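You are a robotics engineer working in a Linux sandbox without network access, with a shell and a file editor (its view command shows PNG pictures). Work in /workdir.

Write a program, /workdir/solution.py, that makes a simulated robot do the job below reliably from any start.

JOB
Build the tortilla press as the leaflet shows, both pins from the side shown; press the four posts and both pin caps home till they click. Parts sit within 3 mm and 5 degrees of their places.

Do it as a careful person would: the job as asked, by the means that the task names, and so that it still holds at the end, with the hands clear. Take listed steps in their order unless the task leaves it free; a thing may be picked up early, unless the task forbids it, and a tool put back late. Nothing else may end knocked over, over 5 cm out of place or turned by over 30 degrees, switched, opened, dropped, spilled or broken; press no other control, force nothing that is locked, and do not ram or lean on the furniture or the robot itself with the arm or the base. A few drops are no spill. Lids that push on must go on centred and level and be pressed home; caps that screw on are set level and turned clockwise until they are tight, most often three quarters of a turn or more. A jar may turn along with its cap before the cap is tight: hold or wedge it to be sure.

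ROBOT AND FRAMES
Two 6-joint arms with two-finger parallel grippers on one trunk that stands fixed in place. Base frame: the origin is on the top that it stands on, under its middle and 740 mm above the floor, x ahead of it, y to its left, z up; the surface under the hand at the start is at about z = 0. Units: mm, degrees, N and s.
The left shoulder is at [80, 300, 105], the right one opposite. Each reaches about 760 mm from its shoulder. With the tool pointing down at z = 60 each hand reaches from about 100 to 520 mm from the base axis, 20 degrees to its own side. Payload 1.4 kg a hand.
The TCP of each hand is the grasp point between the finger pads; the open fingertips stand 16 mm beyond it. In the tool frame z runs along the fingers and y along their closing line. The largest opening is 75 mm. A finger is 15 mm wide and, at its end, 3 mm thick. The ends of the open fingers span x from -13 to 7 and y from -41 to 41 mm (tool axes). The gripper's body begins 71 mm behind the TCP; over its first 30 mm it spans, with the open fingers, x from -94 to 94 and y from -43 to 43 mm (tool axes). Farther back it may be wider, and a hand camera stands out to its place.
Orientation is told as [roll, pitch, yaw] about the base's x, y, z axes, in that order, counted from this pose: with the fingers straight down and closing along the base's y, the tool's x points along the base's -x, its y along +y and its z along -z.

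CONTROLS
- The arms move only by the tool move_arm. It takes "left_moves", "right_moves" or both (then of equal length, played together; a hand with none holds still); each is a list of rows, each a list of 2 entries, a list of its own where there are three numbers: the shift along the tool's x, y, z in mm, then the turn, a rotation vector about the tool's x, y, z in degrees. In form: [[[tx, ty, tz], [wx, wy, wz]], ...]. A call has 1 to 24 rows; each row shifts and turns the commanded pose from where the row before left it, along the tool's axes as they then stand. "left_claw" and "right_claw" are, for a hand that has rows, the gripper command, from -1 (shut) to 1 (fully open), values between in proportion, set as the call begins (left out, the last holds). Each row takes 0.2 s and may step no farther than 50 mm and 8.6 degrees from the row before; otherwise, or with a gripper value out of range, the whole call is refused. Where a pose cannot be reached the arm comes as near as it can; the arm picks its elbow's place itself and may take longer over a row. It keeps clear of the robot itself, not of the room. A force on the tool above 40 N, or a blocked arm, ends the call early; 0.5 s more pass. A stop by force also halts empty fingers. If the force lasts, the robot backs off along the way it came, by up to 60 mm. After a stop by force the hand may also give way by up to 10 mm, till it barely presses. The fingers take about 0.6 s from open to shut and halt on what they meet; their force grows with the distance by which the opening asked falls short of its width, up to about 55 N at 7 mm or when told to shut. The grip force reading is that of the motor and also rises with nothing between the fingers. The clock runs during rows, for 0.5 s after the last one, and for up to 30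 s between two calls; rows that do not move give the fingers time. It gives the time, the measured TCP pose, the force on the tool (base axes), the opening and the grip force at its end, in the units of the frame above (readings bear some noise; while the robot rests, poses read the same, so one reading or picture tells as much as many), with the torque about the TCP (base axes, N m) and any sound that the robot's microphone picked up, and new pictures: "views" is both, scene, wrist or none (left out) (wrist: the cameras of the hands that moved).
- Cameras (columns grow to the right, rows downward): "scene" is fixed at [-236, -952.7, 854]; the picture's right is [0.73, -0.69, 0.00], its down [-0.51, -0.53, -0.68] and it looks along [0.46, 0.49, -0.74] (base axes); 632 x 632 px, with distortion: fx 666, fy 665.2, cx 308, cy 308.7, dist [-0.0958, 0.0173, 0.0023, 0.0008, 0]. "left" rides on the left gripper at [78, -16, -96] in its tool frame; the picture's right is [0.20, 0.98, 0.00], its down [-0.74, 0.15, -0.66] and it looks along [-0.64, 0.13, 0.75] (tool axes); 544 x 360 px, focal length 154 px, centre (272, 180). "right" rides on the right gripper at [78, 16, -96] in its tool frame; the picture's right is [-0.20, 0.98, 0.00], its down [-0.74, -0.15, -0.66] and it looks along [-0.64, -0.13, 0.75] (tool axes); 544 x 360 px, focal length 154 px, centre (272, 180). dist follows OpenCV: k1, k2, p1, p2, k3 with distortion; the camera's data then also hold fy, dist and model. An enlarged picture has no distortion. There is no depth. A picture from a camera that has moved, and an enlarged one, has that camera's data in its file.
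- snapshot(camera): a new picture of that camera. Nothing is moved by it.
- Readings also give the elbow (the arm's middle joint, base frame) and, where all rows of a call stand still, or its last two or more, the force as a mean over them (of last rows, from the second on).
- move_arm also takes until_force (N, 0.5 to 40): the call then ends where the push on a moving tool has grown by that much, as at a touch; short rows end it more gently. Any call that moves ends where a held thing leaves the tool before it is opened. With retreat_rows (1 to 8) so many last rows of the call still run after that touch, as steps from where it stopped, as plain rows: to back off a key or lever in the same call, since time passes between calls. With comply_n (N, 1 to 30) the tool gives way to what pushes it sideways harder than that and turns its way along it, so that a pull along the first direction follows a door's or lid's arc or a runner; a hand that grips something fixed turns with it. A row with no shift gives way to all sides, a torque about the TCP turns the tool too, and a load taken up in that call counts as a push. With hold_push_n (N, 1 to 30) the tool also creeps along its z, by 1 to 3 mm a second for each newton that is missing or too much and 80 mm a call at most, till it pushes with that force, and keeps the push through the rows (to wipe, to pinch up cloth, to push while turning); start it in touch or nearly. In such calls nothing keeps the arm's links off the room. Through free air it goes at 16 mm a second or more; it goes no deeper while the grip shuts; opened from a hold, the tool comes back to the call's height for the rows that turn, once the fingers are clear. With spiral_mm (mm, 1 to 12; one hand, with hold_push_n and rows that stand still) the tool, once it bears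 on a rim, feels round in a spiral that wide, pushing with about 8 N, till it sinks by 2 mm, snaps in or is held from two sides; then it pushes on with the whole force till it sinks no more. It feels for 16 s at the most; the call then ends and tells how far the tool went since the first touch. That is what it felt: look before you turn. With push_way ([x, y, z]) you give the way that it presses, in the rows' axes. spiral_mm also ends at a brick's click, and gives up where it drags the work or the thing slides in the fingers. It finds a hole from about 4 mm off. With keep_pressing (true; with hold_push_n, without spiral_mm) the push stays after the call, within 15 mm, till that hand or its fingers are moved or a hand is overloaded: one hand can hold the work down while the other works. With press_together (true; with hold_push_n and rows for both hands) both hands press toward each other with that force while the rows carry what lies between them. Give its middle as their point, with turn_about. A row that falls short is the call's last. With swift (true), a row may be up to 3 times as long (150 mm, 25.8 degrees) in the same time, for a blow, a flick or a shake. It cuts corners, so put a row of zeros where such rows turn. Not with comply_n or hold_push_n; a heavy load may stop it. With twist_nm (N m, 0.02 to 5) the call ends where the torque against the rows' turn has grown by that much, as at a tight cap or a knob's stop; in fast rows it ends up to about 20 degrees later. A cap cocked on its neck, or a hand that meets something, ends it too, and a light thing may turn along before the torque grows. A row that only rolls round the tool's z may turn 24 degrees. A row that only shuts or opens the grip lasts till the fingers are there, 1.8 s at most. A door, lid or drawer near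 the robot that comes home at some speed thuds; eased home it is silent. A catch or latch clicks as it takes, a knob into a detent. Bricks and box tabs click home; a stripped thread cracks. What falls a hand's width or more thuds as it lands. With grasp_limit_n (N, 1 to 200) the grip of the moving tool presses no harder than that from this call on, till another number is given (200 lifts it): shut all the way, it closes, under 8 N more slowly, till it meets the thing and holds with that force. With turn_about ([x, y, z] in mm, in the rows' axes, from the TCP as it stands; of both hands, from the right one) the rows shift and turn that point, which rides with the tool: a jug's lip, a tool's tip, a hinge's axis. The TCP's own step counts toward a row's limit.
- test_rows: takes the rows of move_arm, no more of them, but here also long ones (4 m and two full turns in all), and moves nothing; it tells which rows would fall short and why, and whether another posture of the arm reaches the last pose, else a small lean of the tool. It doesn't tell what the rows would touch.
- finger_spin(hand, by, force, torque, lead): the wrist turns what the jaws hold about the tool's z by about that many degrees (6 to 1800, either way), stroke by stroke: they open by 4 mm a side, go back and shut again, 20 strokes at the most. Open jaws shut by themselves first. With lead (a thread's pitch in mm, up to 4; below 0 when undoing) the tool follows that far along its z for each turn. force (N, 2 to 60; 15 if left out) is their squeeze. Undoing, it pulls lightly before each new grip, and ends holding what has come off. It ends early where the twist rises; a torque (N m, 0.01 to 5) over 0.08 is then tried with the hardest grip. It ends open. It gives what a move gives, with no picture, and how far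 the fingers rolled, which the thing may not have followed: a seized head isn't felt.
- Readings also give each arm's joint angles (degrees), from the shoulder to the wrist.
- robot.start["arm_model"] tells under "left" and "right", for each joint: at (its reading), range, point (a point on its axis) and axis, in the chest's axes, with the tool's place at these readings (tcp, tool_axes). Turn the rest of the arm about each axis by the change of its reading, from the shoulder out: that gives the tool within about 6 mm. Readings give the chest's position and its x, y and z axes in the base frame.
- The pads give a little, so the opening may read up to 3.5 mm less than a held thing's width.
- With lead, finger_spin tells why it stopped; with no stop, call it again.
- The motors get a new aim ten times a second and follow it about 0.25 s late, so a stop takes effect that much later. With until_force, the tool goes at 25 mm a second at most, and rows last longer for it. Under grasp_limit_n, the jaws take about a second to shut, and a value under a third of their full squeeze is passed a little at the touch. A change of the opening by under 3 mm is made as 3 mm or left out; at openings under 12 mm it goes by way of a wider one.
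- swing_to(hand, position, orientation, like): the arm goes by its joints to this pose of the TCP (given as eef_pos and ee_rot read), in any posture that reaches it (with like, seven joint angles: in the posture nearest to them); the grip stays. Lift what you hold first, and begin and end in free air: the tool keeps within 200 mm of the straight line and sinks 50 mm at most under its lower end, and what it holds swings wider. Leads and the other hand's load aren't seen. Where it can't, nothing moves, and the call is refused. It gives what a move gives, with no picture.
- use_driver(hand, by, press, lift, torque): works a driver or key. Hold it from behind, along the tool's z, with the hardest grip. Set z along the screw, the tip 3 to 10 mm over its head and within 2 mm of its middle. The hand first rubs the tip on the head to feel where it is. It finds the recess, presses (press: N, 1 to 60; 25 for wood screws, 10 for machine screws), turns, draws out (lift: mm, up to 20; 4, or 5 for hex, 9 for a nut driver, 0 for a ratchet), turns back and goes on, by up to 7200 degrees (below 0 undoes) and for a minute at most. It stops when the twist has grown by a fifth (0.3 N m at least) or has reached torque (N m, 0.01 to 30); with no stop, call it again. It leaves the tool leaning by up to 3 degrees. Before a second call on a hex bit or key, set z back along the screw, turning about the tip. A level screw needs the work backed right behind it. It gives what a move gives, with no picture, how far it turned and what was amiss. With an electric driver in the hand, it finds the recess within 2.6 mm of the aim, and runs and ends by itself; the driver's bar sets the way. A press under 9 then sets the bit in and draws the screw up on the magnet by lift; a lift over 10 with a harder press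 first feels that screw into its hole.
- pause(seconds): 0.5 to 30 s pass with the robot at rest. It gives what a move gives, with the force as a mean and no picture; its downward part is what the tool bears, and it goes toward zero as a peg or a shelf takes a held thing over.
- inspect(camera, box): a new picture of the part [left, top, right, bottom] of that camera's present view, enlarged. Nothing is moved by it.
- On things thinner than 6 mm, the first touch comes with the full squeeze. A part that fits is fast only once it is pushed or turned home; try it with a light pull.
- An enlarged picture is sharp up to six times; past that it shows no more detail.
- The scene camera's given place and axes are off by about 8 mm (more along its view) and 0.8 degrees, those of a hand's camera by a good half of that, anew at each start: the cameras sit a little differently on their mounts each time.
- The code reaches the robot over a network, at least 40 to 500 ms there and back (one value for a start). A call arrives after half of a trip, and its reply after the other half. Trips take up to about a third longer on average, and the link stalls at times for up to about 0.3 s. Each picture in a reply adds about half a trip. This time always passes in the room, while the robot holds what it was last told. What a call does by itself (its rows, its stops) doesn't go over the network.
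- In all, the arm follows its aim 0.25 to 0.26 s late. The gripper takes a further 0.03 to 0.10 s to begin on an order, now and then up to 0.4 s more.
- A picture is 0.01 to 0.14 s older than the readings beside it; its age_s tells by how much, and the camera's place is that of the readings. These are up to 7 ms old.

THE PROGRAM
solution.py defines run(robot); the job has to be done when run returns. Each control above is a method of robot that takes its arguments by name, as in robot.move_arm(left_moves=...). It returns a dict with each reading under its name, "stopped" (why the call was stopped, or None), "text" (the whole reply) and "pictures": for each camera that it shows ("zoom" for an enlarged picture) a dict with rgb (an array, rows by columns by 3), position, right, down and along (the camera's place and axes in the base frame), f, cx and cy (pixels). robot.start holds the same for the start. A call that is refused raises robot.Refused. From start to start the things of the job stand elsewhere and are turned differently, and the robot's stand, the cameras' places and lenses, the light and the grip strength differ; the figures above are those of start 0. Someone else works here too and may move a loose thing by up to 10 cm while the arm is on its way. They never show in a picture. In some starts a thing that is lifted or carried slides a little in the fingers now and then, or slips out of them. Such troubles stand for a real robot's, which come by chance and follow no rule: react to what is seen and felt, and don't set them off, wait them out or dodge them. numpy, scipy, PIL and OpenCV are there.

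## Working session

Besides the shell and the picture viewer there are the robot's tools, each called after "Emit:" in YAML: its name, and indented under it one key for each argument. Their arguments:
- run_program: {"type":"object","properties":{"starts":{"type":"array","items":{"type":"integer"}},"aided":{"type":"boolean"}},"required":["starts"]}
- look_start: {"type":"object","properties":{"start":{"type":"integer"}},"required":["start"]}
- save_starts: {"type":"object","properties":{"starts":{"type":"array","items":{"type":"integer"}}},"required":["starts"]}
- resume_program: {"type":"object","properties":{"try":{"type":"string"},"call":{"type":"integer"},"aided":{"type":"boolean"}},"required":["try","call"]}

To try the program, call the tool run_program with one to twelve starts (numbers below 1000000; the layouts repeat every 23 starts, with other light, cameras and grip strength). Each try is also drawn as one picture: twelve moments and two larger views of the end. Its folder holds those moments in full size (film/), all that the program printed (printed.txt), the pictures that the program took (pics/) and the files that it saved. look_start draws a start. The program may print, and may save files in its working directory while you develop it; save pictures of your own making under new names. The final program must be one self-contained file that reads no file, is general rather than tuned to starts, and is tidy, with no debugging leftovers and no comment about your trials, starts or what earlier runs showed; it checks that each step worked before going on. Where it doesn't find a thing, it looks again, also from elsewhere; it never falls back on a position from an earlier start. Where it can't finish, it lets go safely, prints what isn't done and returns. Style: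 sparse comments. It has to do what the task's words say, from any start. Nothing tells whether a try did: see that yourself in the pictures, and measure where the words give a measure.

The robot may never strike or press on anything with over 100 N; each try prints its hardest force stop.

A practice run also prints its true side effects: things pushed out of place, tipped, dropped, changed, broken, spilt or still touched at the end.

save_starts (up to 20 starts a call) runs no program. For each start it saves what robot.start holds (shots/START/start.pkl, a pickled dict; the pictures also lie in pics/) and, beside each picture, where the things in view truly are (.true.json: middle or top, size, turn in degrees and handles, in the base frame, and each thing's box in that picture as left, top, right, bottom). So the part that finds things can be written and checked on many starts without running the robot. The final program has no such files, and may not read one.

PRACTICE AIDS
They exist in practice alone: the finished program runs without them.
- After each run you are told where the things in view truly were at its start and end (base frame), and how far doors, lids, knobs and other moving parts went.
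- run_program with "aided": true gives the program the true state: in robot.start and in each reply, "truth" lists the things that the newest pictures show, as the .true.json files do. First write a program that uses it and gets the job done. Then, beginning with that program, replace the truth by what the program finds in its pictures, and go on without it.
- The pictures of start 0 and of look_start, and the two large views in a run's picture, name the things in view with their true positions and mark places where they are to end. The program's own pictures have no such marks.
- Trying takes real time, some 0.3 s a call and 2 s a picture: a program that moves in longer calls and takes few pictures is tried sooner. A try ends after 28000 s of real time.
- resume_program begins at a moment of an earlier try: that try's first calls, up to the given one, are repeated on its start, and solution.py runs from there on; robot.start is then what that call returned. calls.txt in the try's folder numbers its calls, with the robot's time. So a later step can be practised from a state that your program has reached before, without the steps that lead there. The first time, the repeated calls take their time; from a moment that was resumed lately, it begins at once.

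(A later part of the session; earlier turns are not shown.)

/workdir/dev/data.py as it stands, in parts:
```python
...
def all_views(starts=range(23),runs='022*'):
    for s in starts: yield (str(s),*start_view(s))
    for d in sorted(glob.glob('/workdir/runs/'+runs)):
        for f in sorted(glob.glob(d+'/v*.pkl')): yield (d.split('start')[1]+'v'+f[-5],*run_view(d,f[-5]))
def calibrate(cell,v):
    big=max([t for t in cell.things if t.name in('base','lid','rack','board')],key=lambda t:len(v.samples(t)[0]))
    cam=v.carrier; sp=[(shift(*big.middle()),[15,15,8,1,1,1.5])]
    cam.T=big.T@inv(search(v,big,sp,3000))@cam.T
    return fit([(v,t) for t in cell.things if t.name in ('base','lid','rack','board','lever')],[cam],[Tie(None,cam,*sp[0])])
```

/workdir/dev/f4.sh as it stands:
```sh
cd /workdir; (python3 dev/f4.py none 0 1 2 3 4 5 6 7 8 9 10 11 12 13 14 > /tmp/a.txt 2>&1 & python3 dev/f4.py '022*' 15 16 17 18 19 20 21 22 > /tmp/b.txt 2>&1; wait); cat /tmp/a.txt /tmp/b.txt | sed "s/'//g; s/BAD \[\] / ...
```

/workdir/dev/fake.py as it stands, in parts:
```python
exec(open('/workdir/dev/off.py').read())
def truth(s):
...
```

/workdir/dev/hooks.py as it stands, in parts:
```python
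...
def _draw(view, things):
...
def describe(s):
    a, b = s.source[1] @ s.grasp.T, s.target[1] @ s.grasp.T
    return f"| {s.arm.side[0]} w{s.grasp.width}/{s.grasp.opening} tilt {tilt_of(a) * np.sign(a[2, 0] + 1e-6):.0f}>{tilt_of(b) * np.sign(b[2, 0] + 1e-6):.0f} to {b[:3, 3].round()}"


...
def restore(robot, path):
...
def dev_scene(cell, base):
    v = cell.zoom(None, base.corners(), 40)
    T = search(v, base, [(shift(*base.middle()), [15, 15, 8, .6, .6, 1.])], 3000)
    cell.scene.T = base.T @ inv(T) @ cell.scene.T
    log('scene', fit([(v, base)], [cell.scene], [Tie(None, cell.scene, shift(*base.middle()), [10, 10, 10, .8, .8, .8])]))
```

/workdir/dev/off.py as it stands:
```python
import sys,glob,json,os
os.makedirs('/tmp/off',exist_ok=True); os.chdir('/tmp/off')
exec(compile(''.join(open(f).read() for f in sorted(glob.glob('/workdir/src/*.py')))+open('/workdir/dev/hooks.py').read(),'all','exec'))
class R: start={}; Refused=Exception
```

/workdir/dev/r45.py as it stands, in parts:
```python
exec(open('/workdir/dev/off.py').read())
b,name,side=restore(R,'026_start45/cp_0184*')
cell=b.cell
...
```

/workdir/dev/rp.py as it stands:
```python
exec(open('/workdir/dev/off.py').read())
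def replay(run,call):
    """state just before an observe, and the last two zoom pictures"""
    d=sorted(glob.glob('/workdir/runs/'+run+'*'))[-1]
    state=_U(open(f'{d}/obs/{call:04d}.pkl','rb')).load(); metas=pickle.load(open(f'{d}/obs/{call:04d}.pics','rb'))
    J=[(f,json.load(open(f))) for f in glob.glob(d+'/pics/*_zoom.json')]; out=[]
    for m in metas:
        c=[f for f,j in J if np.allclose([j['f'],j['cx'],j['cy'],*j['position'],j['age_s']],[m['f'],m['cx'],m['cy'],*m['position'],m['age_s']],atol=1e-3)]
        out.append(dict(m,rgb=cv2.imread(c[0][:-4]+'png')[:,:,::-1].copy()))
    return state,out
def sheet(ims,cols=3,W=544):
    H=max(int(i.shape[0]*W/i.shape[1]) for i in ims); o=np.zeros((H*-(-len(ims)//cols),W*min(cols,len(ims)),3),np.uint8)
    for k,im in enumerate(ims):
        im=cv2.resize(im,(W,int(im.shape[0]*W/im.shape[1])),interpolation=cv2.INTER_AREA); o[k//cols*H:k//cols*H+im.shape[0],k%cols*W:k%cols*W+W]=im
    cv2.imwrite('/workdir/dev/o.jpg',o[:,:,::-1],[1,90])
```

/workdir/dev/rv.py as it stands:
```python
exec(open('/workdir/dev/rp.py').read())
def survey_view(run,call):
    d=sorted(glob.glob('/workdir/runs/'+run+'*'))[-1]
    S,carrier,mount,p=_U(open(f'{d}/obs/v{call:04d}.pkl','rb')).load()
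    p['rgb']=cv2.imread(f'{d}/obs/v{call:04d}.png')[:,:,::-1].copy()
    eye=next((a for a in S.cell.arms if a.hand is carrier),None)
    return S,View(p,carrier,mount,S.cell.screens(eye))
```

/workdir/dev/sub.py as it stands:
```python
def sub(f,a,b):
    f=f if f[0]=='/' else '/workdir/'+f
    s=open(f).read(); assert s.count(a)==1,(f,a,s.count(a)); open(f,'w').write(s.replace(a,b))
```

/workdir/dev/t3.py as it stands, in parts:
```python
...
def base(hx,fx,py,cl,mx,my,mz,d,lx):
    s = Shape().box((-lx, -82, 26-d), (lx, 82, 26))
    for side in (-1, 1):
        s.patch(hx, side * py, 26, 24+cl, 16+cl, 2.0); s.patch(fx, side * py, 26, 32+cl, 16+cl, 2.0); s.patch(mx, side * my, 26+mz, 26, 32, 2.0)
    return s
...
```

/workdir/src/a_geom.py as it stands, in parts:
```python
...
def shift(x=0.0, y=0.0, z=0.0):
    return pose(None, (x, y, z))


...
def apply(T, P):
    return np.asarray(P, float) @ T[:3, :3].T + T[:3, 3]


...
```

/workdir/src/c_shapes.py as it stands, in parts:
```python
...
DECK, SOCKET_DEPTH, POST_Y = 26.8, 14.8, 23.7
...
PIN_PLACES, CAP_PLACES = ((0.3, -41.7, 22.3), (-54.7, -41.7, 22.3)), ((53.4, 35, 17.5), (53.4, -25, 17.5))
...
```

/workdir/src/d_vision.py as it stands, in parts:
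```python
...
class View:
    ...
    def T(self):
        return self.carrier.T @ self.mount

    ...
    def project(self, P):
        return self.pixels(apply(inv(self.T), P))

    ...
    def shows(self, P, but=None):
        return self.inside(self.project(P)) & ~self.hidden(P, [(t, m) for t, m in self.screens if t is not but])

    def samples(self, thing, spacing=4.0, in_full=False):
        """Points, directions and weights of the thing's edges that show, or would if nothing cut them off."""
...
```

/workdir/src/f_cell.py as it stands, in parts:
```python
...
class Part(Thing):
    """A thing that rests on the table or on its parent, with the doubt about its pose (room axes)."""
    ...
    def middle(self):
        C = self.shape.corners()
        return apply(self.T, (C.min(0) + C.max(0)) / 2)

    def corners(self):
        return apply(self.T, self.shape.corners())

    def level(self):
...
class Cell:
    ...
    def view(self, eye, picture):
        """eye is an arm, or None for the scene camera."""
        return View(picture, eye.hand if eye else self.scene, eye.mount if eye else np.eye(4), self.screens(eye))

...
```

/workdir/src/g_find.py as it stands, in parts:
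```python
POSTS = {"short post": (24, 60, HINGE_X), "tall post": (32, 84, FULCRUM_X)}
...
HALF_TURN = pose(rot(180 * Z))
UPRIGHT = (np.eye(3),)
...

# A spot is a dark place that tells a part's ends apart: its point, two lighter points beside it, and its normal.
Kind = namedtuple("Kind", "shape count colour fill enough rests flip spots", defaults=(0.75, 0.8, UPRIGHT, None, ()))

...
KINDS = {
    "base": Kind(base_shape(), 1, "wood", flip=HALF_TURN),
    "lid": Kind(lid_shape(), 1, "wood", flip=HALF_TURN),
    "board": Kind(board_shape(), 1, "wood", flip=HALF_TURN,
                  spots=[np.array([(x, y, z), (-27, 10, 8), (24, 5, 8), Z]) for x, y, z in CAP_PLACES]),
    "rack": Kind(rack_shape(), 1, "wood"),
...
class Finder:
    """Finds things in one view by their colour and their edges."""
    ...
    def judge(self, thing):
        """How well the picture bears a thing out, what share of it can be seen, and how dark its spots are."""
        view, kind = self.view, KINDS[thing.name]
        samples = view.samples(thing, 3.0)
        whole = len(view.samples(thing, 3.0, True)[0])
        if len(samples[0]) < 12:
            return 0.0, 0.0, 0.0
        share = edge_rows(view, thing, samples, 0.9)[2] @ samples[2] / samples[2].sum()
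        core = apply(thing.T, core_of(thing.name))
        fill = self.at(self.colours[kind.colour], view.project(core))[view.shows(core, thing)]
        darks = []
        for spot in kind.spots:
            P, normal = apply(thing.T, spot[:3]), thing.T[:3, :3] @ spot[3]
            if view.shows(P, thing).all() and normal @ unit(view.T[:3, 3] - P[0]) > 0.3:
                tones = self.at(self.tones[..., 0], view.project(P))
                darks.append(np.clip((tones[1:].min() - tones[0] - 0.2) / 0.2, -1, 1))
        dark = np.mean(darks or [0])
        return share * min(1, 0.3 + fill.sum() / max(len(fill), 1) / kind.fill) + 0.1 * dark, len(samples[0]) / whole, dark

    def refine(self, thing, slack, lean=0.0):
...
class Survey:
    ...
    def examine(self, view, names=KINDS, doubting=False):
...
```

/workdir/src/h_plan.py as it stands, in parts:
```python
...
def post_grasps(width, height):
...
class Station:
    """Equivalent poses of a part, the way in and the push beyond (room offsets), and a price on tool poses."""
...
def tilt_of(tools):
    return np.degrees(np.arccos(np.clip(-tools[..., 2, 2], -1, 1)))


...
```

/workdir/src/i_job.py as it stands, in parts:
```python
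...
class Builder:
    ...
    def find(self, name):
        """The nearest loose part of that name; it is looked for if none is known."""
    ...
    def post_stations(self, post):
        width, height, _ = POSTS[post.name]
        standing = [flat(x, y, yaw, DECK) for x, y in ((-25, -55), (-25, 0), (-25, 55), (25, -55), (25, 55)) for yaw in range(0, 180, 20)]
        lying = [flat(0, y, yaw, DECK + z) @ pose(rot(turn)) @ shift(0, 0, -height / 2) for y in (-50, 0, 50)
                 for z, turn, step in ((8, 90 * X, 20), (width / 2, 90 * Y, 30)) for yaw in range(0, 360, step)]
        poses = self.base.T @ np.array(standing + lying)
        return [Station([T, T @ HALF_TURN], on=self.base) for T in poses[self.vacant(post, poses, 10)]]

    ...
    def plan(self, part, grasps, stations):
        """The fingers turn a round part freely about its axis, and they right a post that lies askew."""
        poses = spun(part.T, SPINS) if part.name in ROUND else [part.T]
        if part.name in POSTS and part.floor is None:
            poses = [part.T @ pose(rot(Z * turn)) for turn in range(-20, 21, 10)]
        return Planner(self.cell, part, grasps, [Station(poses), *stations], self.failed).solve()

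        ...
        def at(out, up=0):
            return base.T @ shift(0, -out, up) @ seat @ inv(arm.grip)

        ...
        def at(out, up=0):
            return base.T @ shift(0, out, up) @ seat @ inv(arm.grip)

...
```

```bash
cd /workdir; cat > dev/r45b.py <<'E'
exec(open('/workdir/dev/off.py').read())
b,name,side=restore(R,'026_start45/cp_0184*')
cell=b.cell
post=b.find(name); post.level()
print(post.T.round(2),post.floor,post.parent, post.corners()[:,2].min())
print([ (t.name,t.middle().round()) for t in cell.things])
width,height,x=POSTS[name]; base=b.base
seat = shift(x, side * POST_Y, DECK - SOCKET_DEPTH)
goal=Station([base.T @ seat, base.T @ seat @ HALF_TURN], [(0, 0, 45)], price=lambda arm, tools: (tilt_of(tools) / 9) ** 2)
t=time.time()
try:
    for s in b.plan(post,post_grasps(width,height),[*b.post_stations(post),goal]): print(describe(s))
except Trouble as e: print(e)
print(time.time()-t)
E
python3 dev/r45b.py; cat > dev/r24b.py <<'E'
exec(open('/workdir/dev/rv.py').read())
S,v=survey_view('026_start24',14); S.mislaid=set()
S.examine(v)
print([ (t.name,t.middle().round()) for t in S.cell.things]); print([t.name for t in S.missing])
cv2.imwrite('/workdir/dev/o.jpg',_draw(v,S.cell.things)[:,:,::-1])
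E
python3 dev/r24b.py; cat /tmp/off/log.txt | tail -30
```

```text
[[   0.58   -0.16    0.8   195.03]
 [   0.76   -0.25   -0.61 -328.72]
 [   0.29    0.96   -0.02   13.89]
 [   0.      0.      0.      1.  ]] None None 0.0
[('base', array([330.,  29.,  48.])), ('lid', array([267., 240.,  21.])), ('board', array([ 343., -300.,   10.])), ('rack', array([ 250., -147.,   10.])), ('crate', array([343., 611.,  20.])), ('leaflet', array([581.,  52., 133.])), ('lever', array([420., 295.,  25.])), ('tall post', array([ 228., -354.,   13.])), ('jar', array([205., 445.,  41.])), ('jar', array([315., 446.,  41.])), ('pin', array([ 289., -304.,   22.])), ('pin', array([ 344., -303.,   22.])), ('cap', array([ 397., -264.,   17.])), ('cap', array([ 397., -324.,   17.]))]
| r w32/45 tilt 25>-67 to [311.  73. 103.]
| l w32/45 tilt -8>-8 to [226.  11.  94.]
0.8671412467956543
[('base', array([360., -29.,  13.])), ('board', array([ 264., -350.,   10.])), ('rack', array([ 269., -195.,   10.])), ('tall post', array([ 424., -377.,    8.])), ('jar', array([229., 392.,  41.])), ('jar', array([332., 393.,  41.])), ('short post', array([172., -69.,   8.])), ('short post', array([ 455., -229.,    8.])), ('pin', array([ 214., -365.,   22.])), ('pin', array([ 268., -355.,   22.])), ('cap', array([ 322., -363.,   18.])), ('cap', array([ 310., -304.,   18.]))]
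['lid', 'crate', 'leaflet', 'lever', 'tall post']
[0]   sight base 0.96 0.91 1 [359. -27.  10.]
[0]   sight lid 0.94 0.48 1 [250. 163.  18.]
[0]   sight board 0.93 0.98 1 [ 271. -357.    3.]
[0]   sight rack 0.95 1.00 1 [ 271. -197.    8.]
[0]   sight lid 0.92 0.49 1 [249. 163.  20.]
[0]   sight leaflet 0.93 0.30 1 [616. -93. 132.]
[0]   sight lever 0.97 0.52 0 [366. 294.  24.]
[0]   sight lever 0.97 0.52 0 [365. 294.  24.]
[0]   sight tall post 1.04 1.00 1 [ 424. -377.    8.]
[0]   sight tall post 0.92 0.59 0 [736. 300.  42.]
[0]   sight tall post 0.87 0.61 0 [723. 302.  46.]
[0]   sight tall post 0.86 0.77 0 [764. 294.  16.]
[0]   sight tall post 0.66 0.71 0 [707. 305.  42.]
[0]   sight jar 0.88 1.00 1 [229. 392.  37.]
[0]   sight jar 0.76 1.00 1 [332. 393.  42.]
[0]   sight short post 1.05 1.00 1 [172. -69.   8.]
[0]   sight short post 1.04 1.00 1 [ 455. -229.    8.]
[0]   sight pin 1.10 0.90 1 [ 214. -365.   22.]
[0]   sight pin 1.09 0.90 1 [ 268. -355.   22.]
[0]   sight cap 1.03 0.94 1 [ 322. -363.   18.]
[0]   sight cap 1.00 0.93 1 [ 310. -304.   18.]
```

```bash
cd /workdir; cat dev/f4.py; timeout 570 sh dev/f4.sh
```

```text
src=open('/workdir/dev/f1.py').read(); exec(src[:src.index('if __name__')])
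np.seterr(all='ignore')
L=[]
def log(*a): L.append(a)
for tag,cell,eye,p in all_views([int(a) for a in sys.argv[2:]],sys.argv[1]):
    if eye: calibrate(cell,cell.view(eye,p))
    true,cell.things=cell.things,[]; L.clear()
    t0=time.time(); S=Survey(cell); S.unseen=np.ones(len(S.grid)); v=cell.view(eye,p); S.examine(v)
    off=np.median([t.middle()-min(true,key=lambda u:np.linalg.norm(u.middle()-t.middle())+99*(u.name!=t.name)).middle() for t in cell.things] or [0*Z],0)
    for t in true: t.T=shift(*off)@t.T
    E=[(t.name,*err(t,true)) for t in cell.things]
    v.screens=[(a,m) for a,m in v.screens if a not in cell.things]
    miss=[(t.name,round(len(v.samples(t)[0])/max(1,len(v.samples(t,4,True)[0])),1)) for t in true if not any(u.name==t.name and np.linalg.norm(u.middle()-t.middle())<25 for u in cell.things)]
    print(tag,f'{time.time()-t0:.0f}s off',off.round()[:2],'n',len(E),'BAD',[(n,round(a),round(b)) for n,a,b in E if a>9 or b>6],'MISS',[m for m in miss if m[1]>.5],'hints',len(S.hints),flush=True)
    pickle.dump(L,open(f'/tmp/off/L{tag}.pkl','wb'))
0 45s off [3. 5.] n 10 BAD [(leaflet 11 0)] MISS [(pin 1.0) (pin 1.0) (cap 1.0) (cap 1.0) (board 1.0)] hints 16
1 26s off [0. 5.] n 14 MISS [(leaflet 0.6)] hints 1
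2 27s off [9. 5.] n 10 MISS [(pin 1.0) (pin 1.0) (cap 1.0) (cap 1.0) (board 1.0) (jar 1.0)] hints 6
3 40s off [ -3. -16.] n 11 MISS [(cap 1.0) (cap 1.0) (leaflet 0.6)] hints 9
4 41s off [-25.   8.] n 4 BAD [(jar 11 0)] MISS [(lever 0.9) (pin 0.8) (pin 1.0) (short post 0.7) (short post 0.7) (cap 1.0) (cap 1.0) (board 0.7) (leaflet 0.6)] hints 14
5 41s off [ 5. -4.] n 5 MISS [(lever 0.8) (pin 0.7) (pin 1.0) (cap 1.0) (cap 1.0) (board 0.7)] hints 25
6 35s off [ 2. -1.] n 14 MISS [(short post 0.7)] hints 11
7 34s off [11.  1.] n 8 MISS [(pin 0.6) (pin 0.8) (cap 0.6) (cap 1.0) (board 0.6) (leaflet 0.6)] hints 13
8 27s off [ 2. -6.] n 8 MISS [(pin 1.0) (pin 1.0) (cap 1.0) (cap 1.0) (board 0.9)] hints 7
9 41s off [2. 4.] n 13 hints 10
10 34s off [  4. -16.] n 9 MISS [(pin 0.8) (pin 0.9) (cap 1.0) (cap 1.0) (board 0.6)] hints 9
11 28s off [ 0. -4.] n 14 hints 1
12 41s off [ 7. 32.] n 6 BAD [(tall post 10 0)] MISS [(lid 0.8) (pin 0.8) (cap 1.0) (cap 1.0)] hints 23
13 37s off [11.  1.] n 7 MISS [(pin 0.7) (cap 1.0) (leaflet 0.7)] hints 20
14 27s off [  2. -11.] n 12 BAD [(short post 0 60)] hints 0
15 26s off [-2. -6.] n 14 hints 0
16 38s off [6. 1.] n 10 MISS [(pin 1.0) (pin 1.0) (cap 1.0) (cap 1.0) (board 1.0) (leaflet 0.6)] hints 9
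17 49s off [-11.   9.] n 9 BAD [(board 591 95) (crate 999 0) (pin 16 3)] MISS [(lid 0.9) (lever 0.9) (cap 1.0)] hints 19
18 36s off [ 5. -7.] n 15 MISS [(lever 1.0)] hints 2
19 30s off [13.  7.] n 14 BAD [(jar 9 0)] hints 10
20 29s off [-3. -5.] n 8 MISS [(pin 1.0) (pin 1.0) (cap 1.0) (cap 1.0) (board 0.9)] hints 6
21 46s off [11.  1.] n 15 hints 6
22 48s off [ 5. 11.] n 14 BAD [(tall post 13 89) (jar 10 0)] MISS [(jar 1.0)] hints 10
Traceback (most recent call last):
  File "/workdir/dev/f4.py" line 8 in <module>
    t0=time.time(); S=Survey(cell); S.unseen=np.ones(len(S.grid)); v=cell.view(eye,p); S.examine(v)
                                                                                       ~~~~~~~~~^^^
  File "all" line 1490 in examine
  File "all" line 1460 in take
  File "all" line 1133 in keep_in_sight
AttributeError: Cell object has no attribute rests. Did you mean: press?
```

```bash
cd /workdir; sed -i 's/    true,cell.things=cell.things,\[\]; L.clear()/    true,cell.things=cell.things,[]; L.clear(); cell.rests={}/' dev/f4.py; timeout 500 python3 dev/f4.py '022*' 2>&1 | sed "s/'//g; s/BAD \[\] //; s/MISS \[\] //; s/, / /g"; free -m
```

```text
28v0 20s off [3. 5.] n 10 hints 8
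Traceback (most recent call last):
  File "/workdir/dev/f4.py" line 6 in <module>
    if eye: calibrate(cell,cell.view(eye,p))
            ~~~~~~~~~^^^^^^^^^^^^^^^^^^^^^^^
  File "<string>" line 18 in calibrate
  File "all" line 484 in search
TypeError: View object is not iterable
               total        used        free      shared  buff/cache   available
Mem:            3984         314        3568          13         333        3670
Swap:              0           0           0
```

```bash
cd /workdir; grep -n "search(" dev/f1.py dev/hooks.py; sed -i 's/search(v, *base/search([v], base/; s/search(v,/search([v],/; s/search(view,/search([view],/' dev/f1.py dev/hooks.py; grep -n "search(" dev/f1.py; timeout 550 python3 dev/f4.py '022*' 2>&1 | sed "s/'//g; s/BAD \[\] //; s/MISS \[\] //; s/, / /g"
```

```text
dev/hooks.py:192:    T = search(v, base, [(shift(*base.middle()), [15, 15, 8, .6, .6, 1.])], 3000)
28v0 20s off [3. 5.] n 10 hints 8
Traceback (most recent call last):
  File "/workdir/dev/f4.py" line 6 in <module>
    if eye: calibrate(cell,cell.view(eye,p))
            ~~~~~~~~~^^^^^^^^^^^^^^^^^^^^^^^
  File "<string>" line 18 in calibrate
  File "all" line 484 in search
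TypeError: View object is not iterable
```

```bash
cd /workdir; head -3 dev/f1.py; grep -n "search(" dev/data.py; sed -i -E 's/search\(([a-z]+), ?/search([\1], /' dev/data.py; grep -n "search(" dev/data.py; timeout 550 python3 dev/f4.py '022*' 2>&1 | sed "s/'//g; s/BAD \[\] //; s/MISS \[\] //; s/, / /g"
```

```text
exec(open('/workdir/dev/data.py').read())
def err(t,true):
    c=[u for u in true if u.name==t.name]
18:    cam.T=big.T@inv(search(v,big,sp,3000))@cam.T
18:    cam.T=big.T@inv(search([v], big,sp,3000))@cam.T
28v0 24s off [3. 5.] n 10 hints 8
28v1 12s off [-1.  1.] n 2 hints 20
28v2 23s off [0. 1.] n 3 MISS [(pin 1.0) (pin 1.0) (short post 1.0) (cap 0.9) (cap 1.0) (board 1.0)] hints 27
28v3 14s off [0. 0.] n 2 MISS [(pin 0.8) (pin 1.0) (cap 1.0) (cap 1.0) (board 0.8)] hints 10
28v4 11s off [ 0. -2.] n 3 hints 0
28v5 9s off [-1.  1.] n 2 MISS [(short post 0.6)] hints 10
35v0 34s off [ 7. -1.] n 14 MISS [(jar 0.8)] hints 3
35v1 10s off [ 0. -0.] n 4 hints 7
35v2 12s off [-0.  0.] n 3 MISS [(pin 0.6)] hints 26
35v3 14s off [-0.  0.] n 3 MISS [(pin 0.8) (pin 1.0) (cap 1.0) (cap 1.0) (board 0.9)] hints 11
35v4 9s off [ 0. -0.] n 1 hints 7
```

```bash
cd /workdir; python3 - <<'E'
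import pickle
for t in ['28v2','28v3','35v3','0','2','8','16','20']:
    L=pickle.load(open(f'/tmp/off/L{t}.pkl','rb'))
    print(t,[ (l[1],l[2],l[3].astype(int).tolist()) for l in L if l[1] in('board','rack')][:8])
E
cat dev/data.py; sed -n 1,40p dev/f1.py
```

```text
28v2 [('board', '1.05 0.97 0', [279, -243, 8]), ('board', '1.04 0.97 0', [279, -243, 9]), ('board', '0.81 0.41 0', [265, -434, 8]), ('board', '0.74 0.56 1', [329, -434, 9]), ('board', '0.73 0.56 1', [329, -434, 9]), ('rack', '0.96 0.93 1', [255, -94, 10]), ('board', '1.05 0.97 0', [279, -243, 8]), ('board', '1.04 0.97 0', [279, -243, 9])]
28v3 [('board', '1.08 0.83 0', [278, -243, 9]), ('board', '1.08 0.83 0', [278, -243, 9]), ('board', '0.89 0.50 0', [234, -94, 5]), ('rack', '0.97 0.54 1', [255, -95, 9]), ('board', '1.08 0.83 0', [278, -243, 9]), ('board', '1.08 0.83 0', [278, -243, 9])]
35v3 [('board', '0.99 0.94 0', [377, -665, 8]), ('board', '0.99 0.94 0', [377, -665, 8]), ('board', '0.67 0.69 0', [346, -828, 10]), ('board', '0.67 0.69 0', [346, -828, 10]), ('rack', '0.97 0.95 1', [255, -495, 10]), ('board', '0.99 0.94 0', [377, -665, 8]), ('board', '0.99 0.94 0', [377, -665, 8]), ('board', '0.67 0.69 0', [346, -828, 10])]
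0 [('board', '1.03 1.00 0', [244, -684, -2]), ('board', '1.03 1.00 0', [243, -685, 0]), ('board', '0.73 0.67 1', [161, 283, 9]), ('board', '0.72 0.67 1', [161, 284, 9]), ('board', '0.71 1.00 0', [190, -544, 19]), ('board', '0.69 1.00 1', [219, -541, 8]), ('board', '0.69 1.00 1', [220, -541, 7]), ('rack', '0.93 1.00 1', [210, -537, 8])]
2 [('board', '0.93 0.95 0', [311, -541, 9]), ('board', '0.93 0.95 0', [311, -541, 9]), ('board', '0.77 0.95 0', [252, -396, 8]), ('board', '0.76 0.95 0', [252, -396, 7]), ('rack', '0.94 1.00 1', [265, -391, 10]), ('board', '0.93 0.94 0', [311, -540, 9]), ('board', '0.93 0.94 0', [311, -541, 9])]
8 [('board', '0.92 0.93 0', [288, -550, 6]), ('board', '0.90 0.93 0', [287, -548, 7]), ('board', '0.67 1.00 0', [306, -555, 12]), ('rack', '0.91 1.00 1', [244, -388, 7]), ('board', '0.90 0.92 0', [286, -551, 9]), ('board', '0.90 0.92 0', [286, -551, 10])]
16 [('board', '0.91 1.00 0', [313, -249, 5]), ('board', '0.91 1.00 0', [312, -248, 6]), ('board', '0.67 0.88 1', [334, 330, -14]), ('board', '0.66 1.00 1', [327, -246, 17]), ('rack', '0.93 1.00 1', [266, -94, 8]), ('board', '0.92 1.00 0', [308, -248, 10]), ('board', '0.91 1.00 0', [308, -249, 9])]
20 [('board', '0.93 0.91 0', [268, -446, 9]), ('board', '0.93 0.91 0', [268, -446, 8]), ('board', '0.74 1.00 0', [238, -305, 7]), ('board', '0.74 1.00 0', [238, -305, 7]), ('rack', '0.93 1.00 1', [251, -300, 10]), ('board', '0.93 0.91 0', [267, -445, 9]), ('board', '0.93 0.91 0', [267, -445, 9])]
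src=open('/workdir/dev/fake.py').read(); exec(src[:src.index('Cell.observe=')])
def start_view(s):
    cell=world(s); p=dict(cell.picture('scene'))
    K=np.array([[p['f'],0,p['cx']-.5],[0,p.get('fy',p['f']),p['cy']-.5],[0,0,1]]); K2=np.array([[p['f']*2,0,p['cx']*2-.5],[0,p['f']*2,p['cy']*2-.5],[0,0,1]])
    m=cv2.initUndistortRectifyMap(K,np.array(p['dist']),None,K2,(1264,1264),cv2.CV_32FC1)
    return cell,None,dict(rgb=cv2.remap(np.ascontiguousarray(p['rgb']),*m,cv2.INTER_CUBIC),f=2*p['f'],cx=2*p['cx'],cy=2*p['cy'])
def run_view(d,k):
    cell,eye,p=_U(open(f'{d}/v{k}.pkl','rb')).load(); p['rgb']=cv2.imread(f'{d}/v{k}.png')[:,:,::-1]
    cell.things=[]; from_truth(cell,pickle.load(open(d+'/truth.pkl','rb')))
    return cell,eye,p
def all_views(starts=range(23),runs='022*'):
    for s in starts: yield (str(s),*start_view(s))
    for d in sorted(glob.glob('/workdir/runs/'+runs)):
        for f in sorted(glob.glob(d+'/v*.pkl')): yield (d.split('start')[1]+'v'+f[-5],*run_view(d,f[-5]))
def calibrate(cell,v):
    big=max([t for t in cell.things if t.name in('base','lid','rack','board')],key=lambda t:len(v.samples(t)[0]))
    cam=v.carrier; sp=[(shift(*big.middle()),[15,15,8,1,1,1.5])]
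    cam.T=big.T@inv(search([v], big,sp,3000))@cam.T
    return fit([(v,t) for t in cell.things if t.name in ('base','lid','rack','board','lever')],[cam],[Tie(None,cam,*sp[0])])
exec(open('/workdir/dev/data.py').read())
def err(t,true):
    c=[u for u in true if u.name==t.name]
    if not c: return 999,0
    u=min(c,key=lambda u:np.linalg.norm(u.middle()-t.middle())); k={'pin':1,'cap':1,'tall post':2,'short post':2}.get(t.name,0)
    if t.name=='leaflet': return abs(apply(inv(u.T)@t.T,(-99,0,0))[0]+99),abs(rotvec(u.T[:3,:3].T@t.T[:3,:3])[2])
    a=np.degrees(np.arccos(np.clip(u.T[:3,k]@t.T[:3,k],-1,1)))
    return np.linalg.norm(u.middle()-t.middle()), {'jar':0,'crate':min(a,180-a),'rack':min(a,180-a)}.get(t.name,a)
if __name__=='__main__':
  for tag,cell,eye,p in all_views([int(a) for a in sys.argv[2:]],sys.argv[1]):
    calibrate(cell,cell.view(eye,p)); true,cell.things=cell.things,[]
    t0=time.time(); f=Finder(cell,cell.view(eye,p),np.array([0,0,3,.6,.6,0])); print('==',tag,f'{time.time()-t0:.1f}')
    for n,k in KINDS.items():
        t0=time.time(); G=f.guesses(n,k.shape); t1=time.time(); S=sorted([f.sight(n,k.shape,T) for T in G],key=lambda s:-s.score)
        print(f'  {n:10s} {t1-t0:.1f}+{time.time()-t1:.1f}',*['|%.2f %.2f %.2f %s'%(s.score,s.seen,s.margin,'OK' if e[0]<12 and e[1]<12 else 'FLIP' if e[0]<30 and e[1]>160 else '--') for s in S[:4] for e in [err(s.thing,true)]])
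```

```bash
cd /workdir; grep -n "PLACES" src/c_shapes.py; sed -n '/^def board_shape/,/^def /p' src/c_shapes.py; grep -n '"board": Kind' -A2 /tmp/src_bak3/g_find.py; cat > dev/f8.py <<'E'
src=open('/workdir/dev/f1.py').read(); exec(src[:src.index('if __name__')])
np.seterr(all='ignore')
ims=[]
for tag,cell,eye,p in all_views([int(a) for a in sys.argv[2:]],sys.argv[1]):
    if eye: calibrate(cell,cell.view(eye,p))
    true,cell.things=cell.things,[]; cell.rests={}
    v=cell.view(eye,p); f=Finder(cell,v); f.depth_doubt=4 if eye else 20
    b=[t for t in true if t.name=='board'][0]
    if len(v.samples(b)[0])<30: continue
    k=KINDS['board']; a=Part('board',k.shape,b.T); r1=f.refine(a,7); r1=f.refine(a,3); t=Part('board',k.shape,a.T@k.flip); r2=f.refine(t,1.5)
    print(tag,np.round(r1,2),np.round(r2,2))
    im=np.ascontiguousarray(v.rgb).copy(); uv=v.project(a.corners()); lo=np.maximum(uv.min(0)-15,0).astype(int); hi=(uv.max(0)+15).astype(int); s=400/(hi-lo).max()
    im=cv2.warpAffine(im,np.array([[s,0,-lo[0]*s],[0,s,-lo[1]*s]]),(400,300))
    for th,col in ((a,(0,255,0)),(t,(255,0,255))):
        for sp in k.spots:
            for i,u in enumerate(v.project(apply(th.T,sp[:3]))): cv2.circle(im,tuple(((u-lo)*s).astype(int).tolist()),4 if i==0 else 2,col,1)
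    cv2.putText(im,tag,(5,15),0,.5,(255,255,0)); ims.append(im)
while len(ims)%4: ims.append(0*ims[0])
cv2.imwrite('/workdir/dev/o.jpg',np.vstack([np.hstack(ims[i:i+4]) for i in range(0,len(ims),4)])[:,:,::-1])
E
python3 dev/f8.py '022*' 0 2 8 16 20 3 4 5 1
```

```text
123:PIN_PLACES, CAP_PLACES = ((0.3, -41.7, 22.3), (-54.7, -41.7, 22.3)), ((53.4, 35, 17.5), (53.4, -25, 17.5))
181:    for x, y, _ in PIN_PLACES:
183:    for x, y, _ in CAP_PLACES:
def board_shape():
    s = Shape().box((-85, -62, 0), (85, 62, 8))
    for x, y, _ in PIN_PLACES:
        s.solid(corners_of((x - 9, y + 15, 8), (x + 9, y + 21, 20))).solid(corners_of((x - 9, y + 80, 8), (x + 9, y + 88, 20)))
    for x, y, _ in CAP_PLACES:
        s.solid(corners_of((x - 13, y - 6.5, 8), (x + 13, y + 6.5, 13)))
    return s


def crate_shape():
29:    "board": Kind(board_shape(), 1, "wood", flip=HALF_TURN,
30-                  spots=[np.array([(x, y, z), (x, y + 21, 8), (x, y - 21, 8), Z]) for x, y, z in CAP_PLACES]),
31-    "rack": Kind(rack_shape(), 1, "wood"),
0 [1.03 1.   1.  ] [1.   1.   0.66]
2 [0.92 0.94 1.  ] [0.87 0.93 0.45]
8 [ 0.64  0.89 -0.55] [ 0.65  0.9  -0.42]
16 [0.92 1.   1.  ] [0.86 1.   0.47]
20 [0.92 0.88 1.  ] [0.87 0.88 0.42]
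3 [0.5  0.56 0.  ] [0.55 0.57 0.61]
4 [ 0.39  0.8  -1.  ] [ 0.39  0.8  -1.  ]
5 [0.88 0.72 1.  ] [ 0.72  0.73 -0.48]
1 [0.94 1.   1.  ] [ 0.78  1.   -0.86]
28v2 [1.05 0.97 1.  ] [1.   0.98 0.52]
28v3 [1.08 0.83 1.  ] [1.04 0.83 0.69]
35v0 [1.06 1.   1.  ] [ 0.96  1.   -0.01]
35v1 [0.95 0.33 0.  ] [0.95 0.35 0.  ]
35v2 [0.9  0.25 0.  ] [0.89 0.25 0.  ]
35v3 [0.99 0.94 1.  ] [0.99 0.94 1.  ]
```

View /workdir/dev/o.jpg

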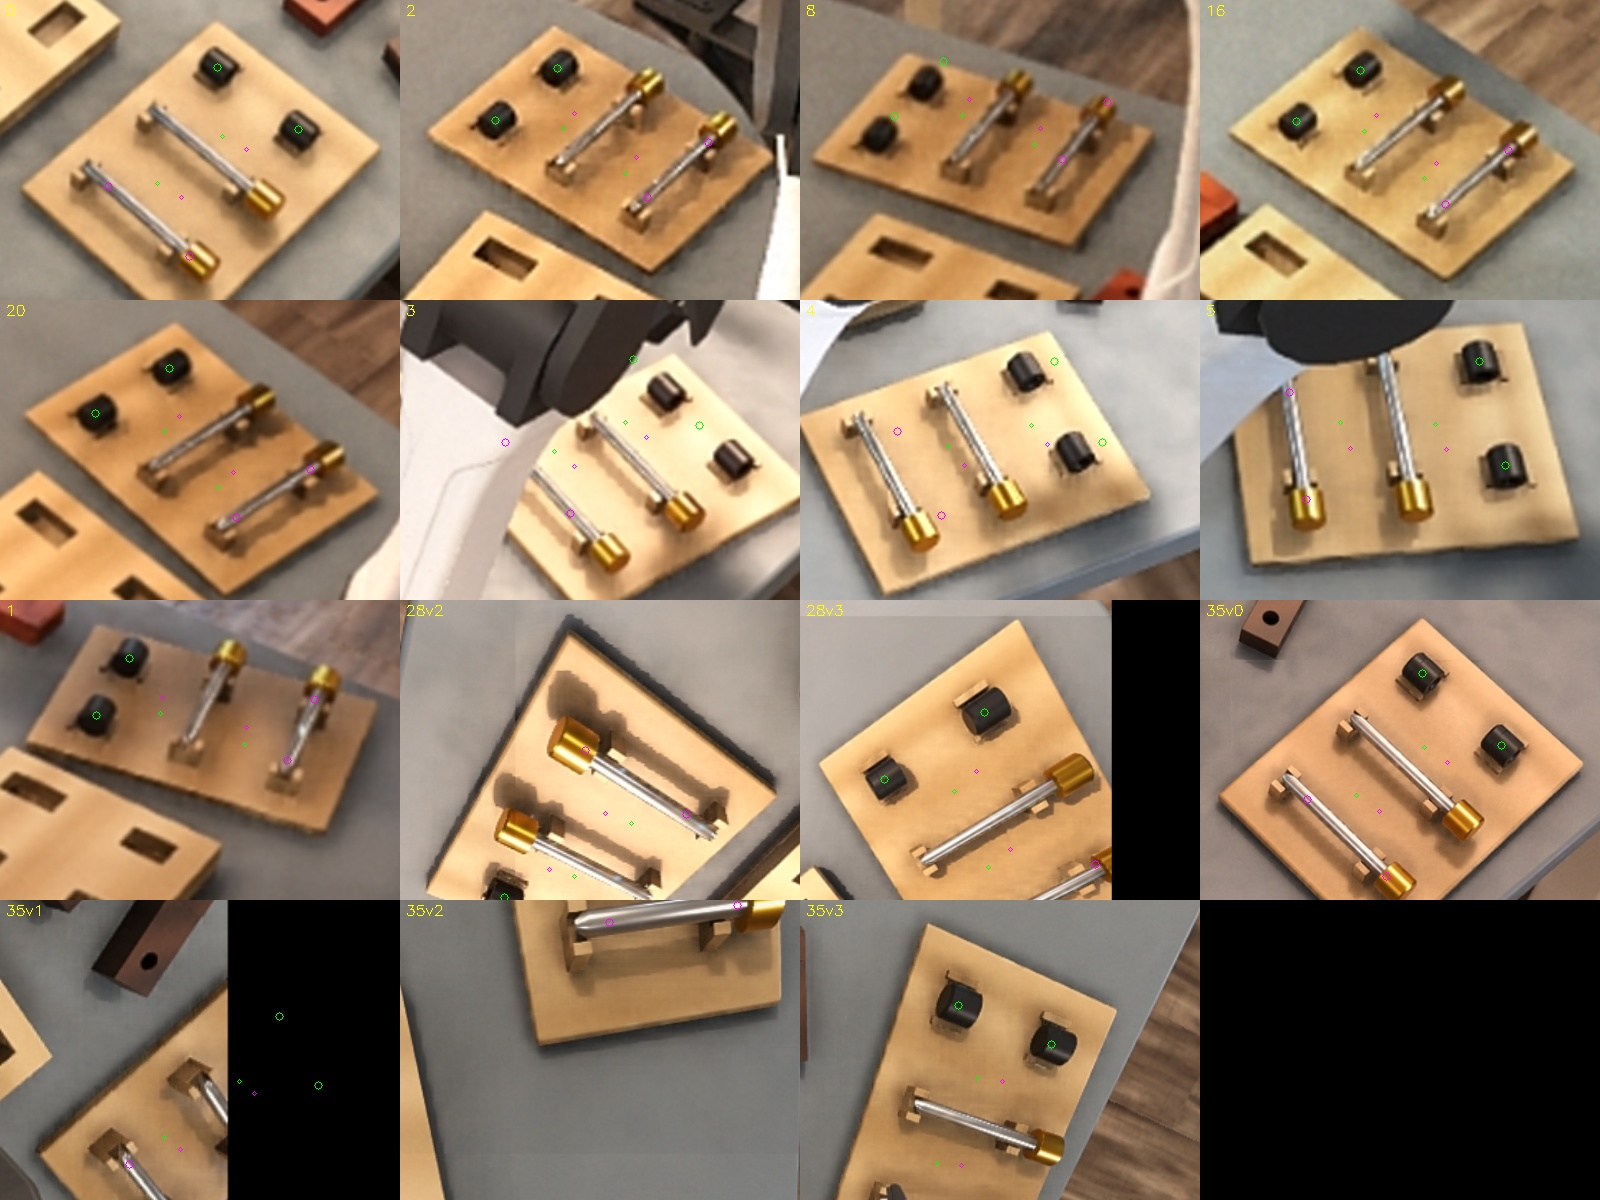

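```bash
cd /workdir; cat > dev/f9.py <<'E'
src=open('/workdir/dev/f1.py').read(); exec(src[:src.index('if __name__')])
np.seterr(all='ignore')
for tag,cell,eye,p in all_views(range(23),'022*'):
    if eye: calibrate(cell,cell.view(eye,p))
    true,cell.things=cell.things,[]; cell.rests={}
    v=cell.view(eye,p); f=Finder(cell,v); f.depth_doubt=4 if eye else 20
    b=[t for t in true if t.name=='board'][0]
    if len(v.samples(b)[0])<30: continue
    k=KINDS['board']; a=Part('board',k.shape,b.T); r1=f.refine(a,12); r1=f.refine(a,3)
    if r1[0]<.8: continue
    out=[]
    for T in (a.T,a.T@k.flip):
        for c in CAP_PLACES:
            P=apply(T,np.array(c)+[(dx,dy,0) for dx in(-5,0,5) for dy in (-5,0,5)]); L=apply(T,[(-27,10,8),(24,5,8)])
            t=f.at(f.tones[...,0],v.project(P)); l=f.at(f.tones[...,0],v.project(L))
            out.append('%.2f/%.2f/%.2f'%(l.min()-t[4],l.min()-t.mean(),f.at(f.colours['black'],v.project(P)).mean()) if v.shows(P).all() else '-')
    print(tag,*out[:2],' | ',*out[2:])
E
python3 dev/f9.py
```

```text
0 1.50/1.30/0.78 1.46/1.27/0.67  |  0.26/0.35/0.00 0.60/0.32/0.00
1 1.24/1.28/0.89 1.55/1.40/1.00  |  0.03/0.23/0.00 -0.03/-0.02/0.00
2 1.04/1.31/0.89 1.08/1.30/0.67  |  0.30/0.48/0.00 0.28/0.21/0.00
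3 1.15/1.02/0.33 1.18/0.98/0.22  |  0.16/0.28/0.00 -
4 1.29/1.22/0.67 1.48/1.36/0.78  |  0.49/0.27/0.00 -
5 1.36/1.22/0.78 1.43/1.19/0.78  |  0.10/0.08/0.00 -
6 0.94/1.26/0.22 1.16/1.27/0.22  |  - -
7 - 1.42/1.36/1.00  |  -0.18/-0.01/0.00 -
8 1.52/1.51/0.56 1.56/1.51/0.33  |  0.29/0.43/0.00 0.30/0.25/0.00
9 1.34/1.62/0.89 1.53/1.77/1.00  |  -0.03/0.41/0.00 0.42/0.31/0.00
10 1.28/1.16/0.78 1.33/1.14/0.78  |  0.15/0.26/0.00 -
11 1.03/1.16/1.00 1.10/1.22/0.78  |  0.07/0.35/0.00 0.07/0.25/0.00
12 1.35/1.16/0.22 1.36/1.23/0.44  |  0.33/0.37/0.00 -
13 - 1.39/1.17/0.78  |  0.36/0.34/0.00 -
14 0.86/1.08/1.00 -  |  - -
16 0.90/1.23/0.44 1.04/1.34/0.44  |  0.43/0.58/0.00 0.19/0.13/0.00
17 - 1.53/1.46/0.89  |  - -
18 0.98/1.04/0.89 0.89/1.05/0.78  |  0.09/0.23/0.00 0.01/0.10/0.00
19 0.88/1.07/1.00 1.23/1.36/0.56  |  -0.10/0.28/0.00 -0.25/-0.25/0.00
20 1.38/1.52/0.78 1.40/1.56/0.89  |  0.23/0.48/0.00 0.33/0.23/0.00
21 1.20/1.33/0.44 1.19/1.35/0.44  |  0.24/0.41/0.00 0.15/0.15/0.00
22 1.13/1.24/0.67 1.25/1.29/0.56  |  0.21/0.17/0.00 -0.06/-0.17/0.00
28v2 1.39/1.38/0.67 1.49/1.42/0.89  |  0.21/0.41/0.00 0.52/0.30/0.00
28v3 1.09/1.16/1.00 1.24/1.30/1.00  |  - 0.28/0.23/0.00
35v0 1.38/1.22/0.67 1.36/1.26/0.67  |  0.21/0.35/0.00 0.18/0.17/0.00
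35v1 - -  |  - 0.02/0.09/0.00
35v2 - -  |  - -0.14/-0.10/0.00
35v3 1.21/1.29/1.00 1.19/1.34/0.67  |  0.53/0.36/0.00 -
```

```bash
cd /workdir; python3 - <<'E'
exec(open('dev/sub.py').read())
sub('src/g_find.py','''# A spot is a dark place that tells a part's ends apart: its point, two lighter points beside it, and its normal.
Kind = namedtuple("Kind", "shape count colour fill enough rests flip spots", defaults=(0.75, 0.8, UPRIGHT, None, ()))''','''# A spot is a dark place that tells a part's ends apart: its point, two lighter points beside it, and its normal.
Kind = namedtuple("Kind", "shape count colour fill enough rests flip spots contrast", defaults=(0.75, 0.8, UPRIGHT, None, (), 0.2))''')
sub('src/g_find.py','''"wood", flip=HALF_TURN,
                  spots=''','''"wood", flip=HALF_TURN, contrast=0.65,
                  spots=''')
sub('src/g_find.py','tones[0] - 0.2) / 0.2','tones[0] - kind.contrast) / 0.2')
E
(timeout 550 python3 dev/f4.py '022*' > /tmp/b.txt 2>&1 & timeout 550 python3 dev/f4.py none 0 2 3 4 5 7 8 10 12 13 16 17 20 > /tmp/a.txt 2>&1; wait); cat /tmp/a.txt /tmp/b.txt | sed "s/'//g; s/BAD \[\] //; s/MISS \[\] //; s/, / /g"
```

```text
0 39s off [1. 5.] n 15 BAD [(leaflet 11 0)] hints 5
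2 20s off [10.  4.] n 15 MISS [(jar 1.0)] hints 0
3 32s off [ -3. -16.] n 11 MISS [(cap 1.0) (cap 1.0) (leaflet 0.6)] hints 9
4 38s off [-13.   6.] n 9 BAD [(lid 14 1) (jar 20 0)] MISS [(lever 0.8) (short post 0.6) (leaflet 0.6)] hints 10
5 39s off [ 5. -4.] n 5 MISS [(lever 0.8) (pin 0.7) (pin 1.0) (cap 1.0) (cap 1.0) (board 0.7)] hints 24
7 32s off [11.  1.] n 8 MISS [(pin 0.6) (pin 0.8) (cap 0.6) (cap 1.0) (board 0.6) (leaflet 0.6)] hints 13
8 30s off [ 1. -7.] n 13 hints 4
10 33s off [  4. -16.] n 9 MISS [(pin 0.8) (pin 0.9) (cap 1.0) (cap 1.0) (board 0.6)] hints 9
12 43s off [ 7. 32.] n 6 BAD [(tall post 10 0)] MISS [(lid 0.8) (pin 0.8) (cap 1.0) (cap 1.0)] hints 19
13 39s off [11.  1.] n 7 MISS [(pin 0.7) (cap 1.0) (leaflet 0.7)] hints 20
16 36s off [ 7. -1.] n 13 MISS [(cap 1.0) (jar 1.0) (leaflet 0.6)] hints 4
17 40s off [-11.   7.] n 7 BAD [(crate 999 0)] MISS [(lid 0.9) (lever 0.9) (pin 0.6) (cap 1.0)] hints 23
20 29s off [-5. -6.] n 13 hints 0
28v0 23s off [3. 5.] n 10 hints 8
28v1 10s off [-1.  1.] n 2 hints 20
28v2 19s off [0. 0.] n 8 MISS [(short post 1.0)] hints 16
28v3 13s off [0. 0.] n 7 hints 4
28v4 11s off [ 0. -2.] n 3 hints 0
28v5 10s off [-1.  1.] n 2 MISS [(short post 0.6)] hints 6
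35v0 40s off [ 7. -1.] n 14 MISS [(jar 0.8)] hints 3
35v1 12s off [ 0. -0.] n 4 hints 7
35v2 15s off [-0.  0.] n 3 MISS [(pin 0.6)] hints 24
35v3 16s off [0. 0.] n 8 hints 8
35v4 10s off [ 0. -0.] n 1 hints 7
```

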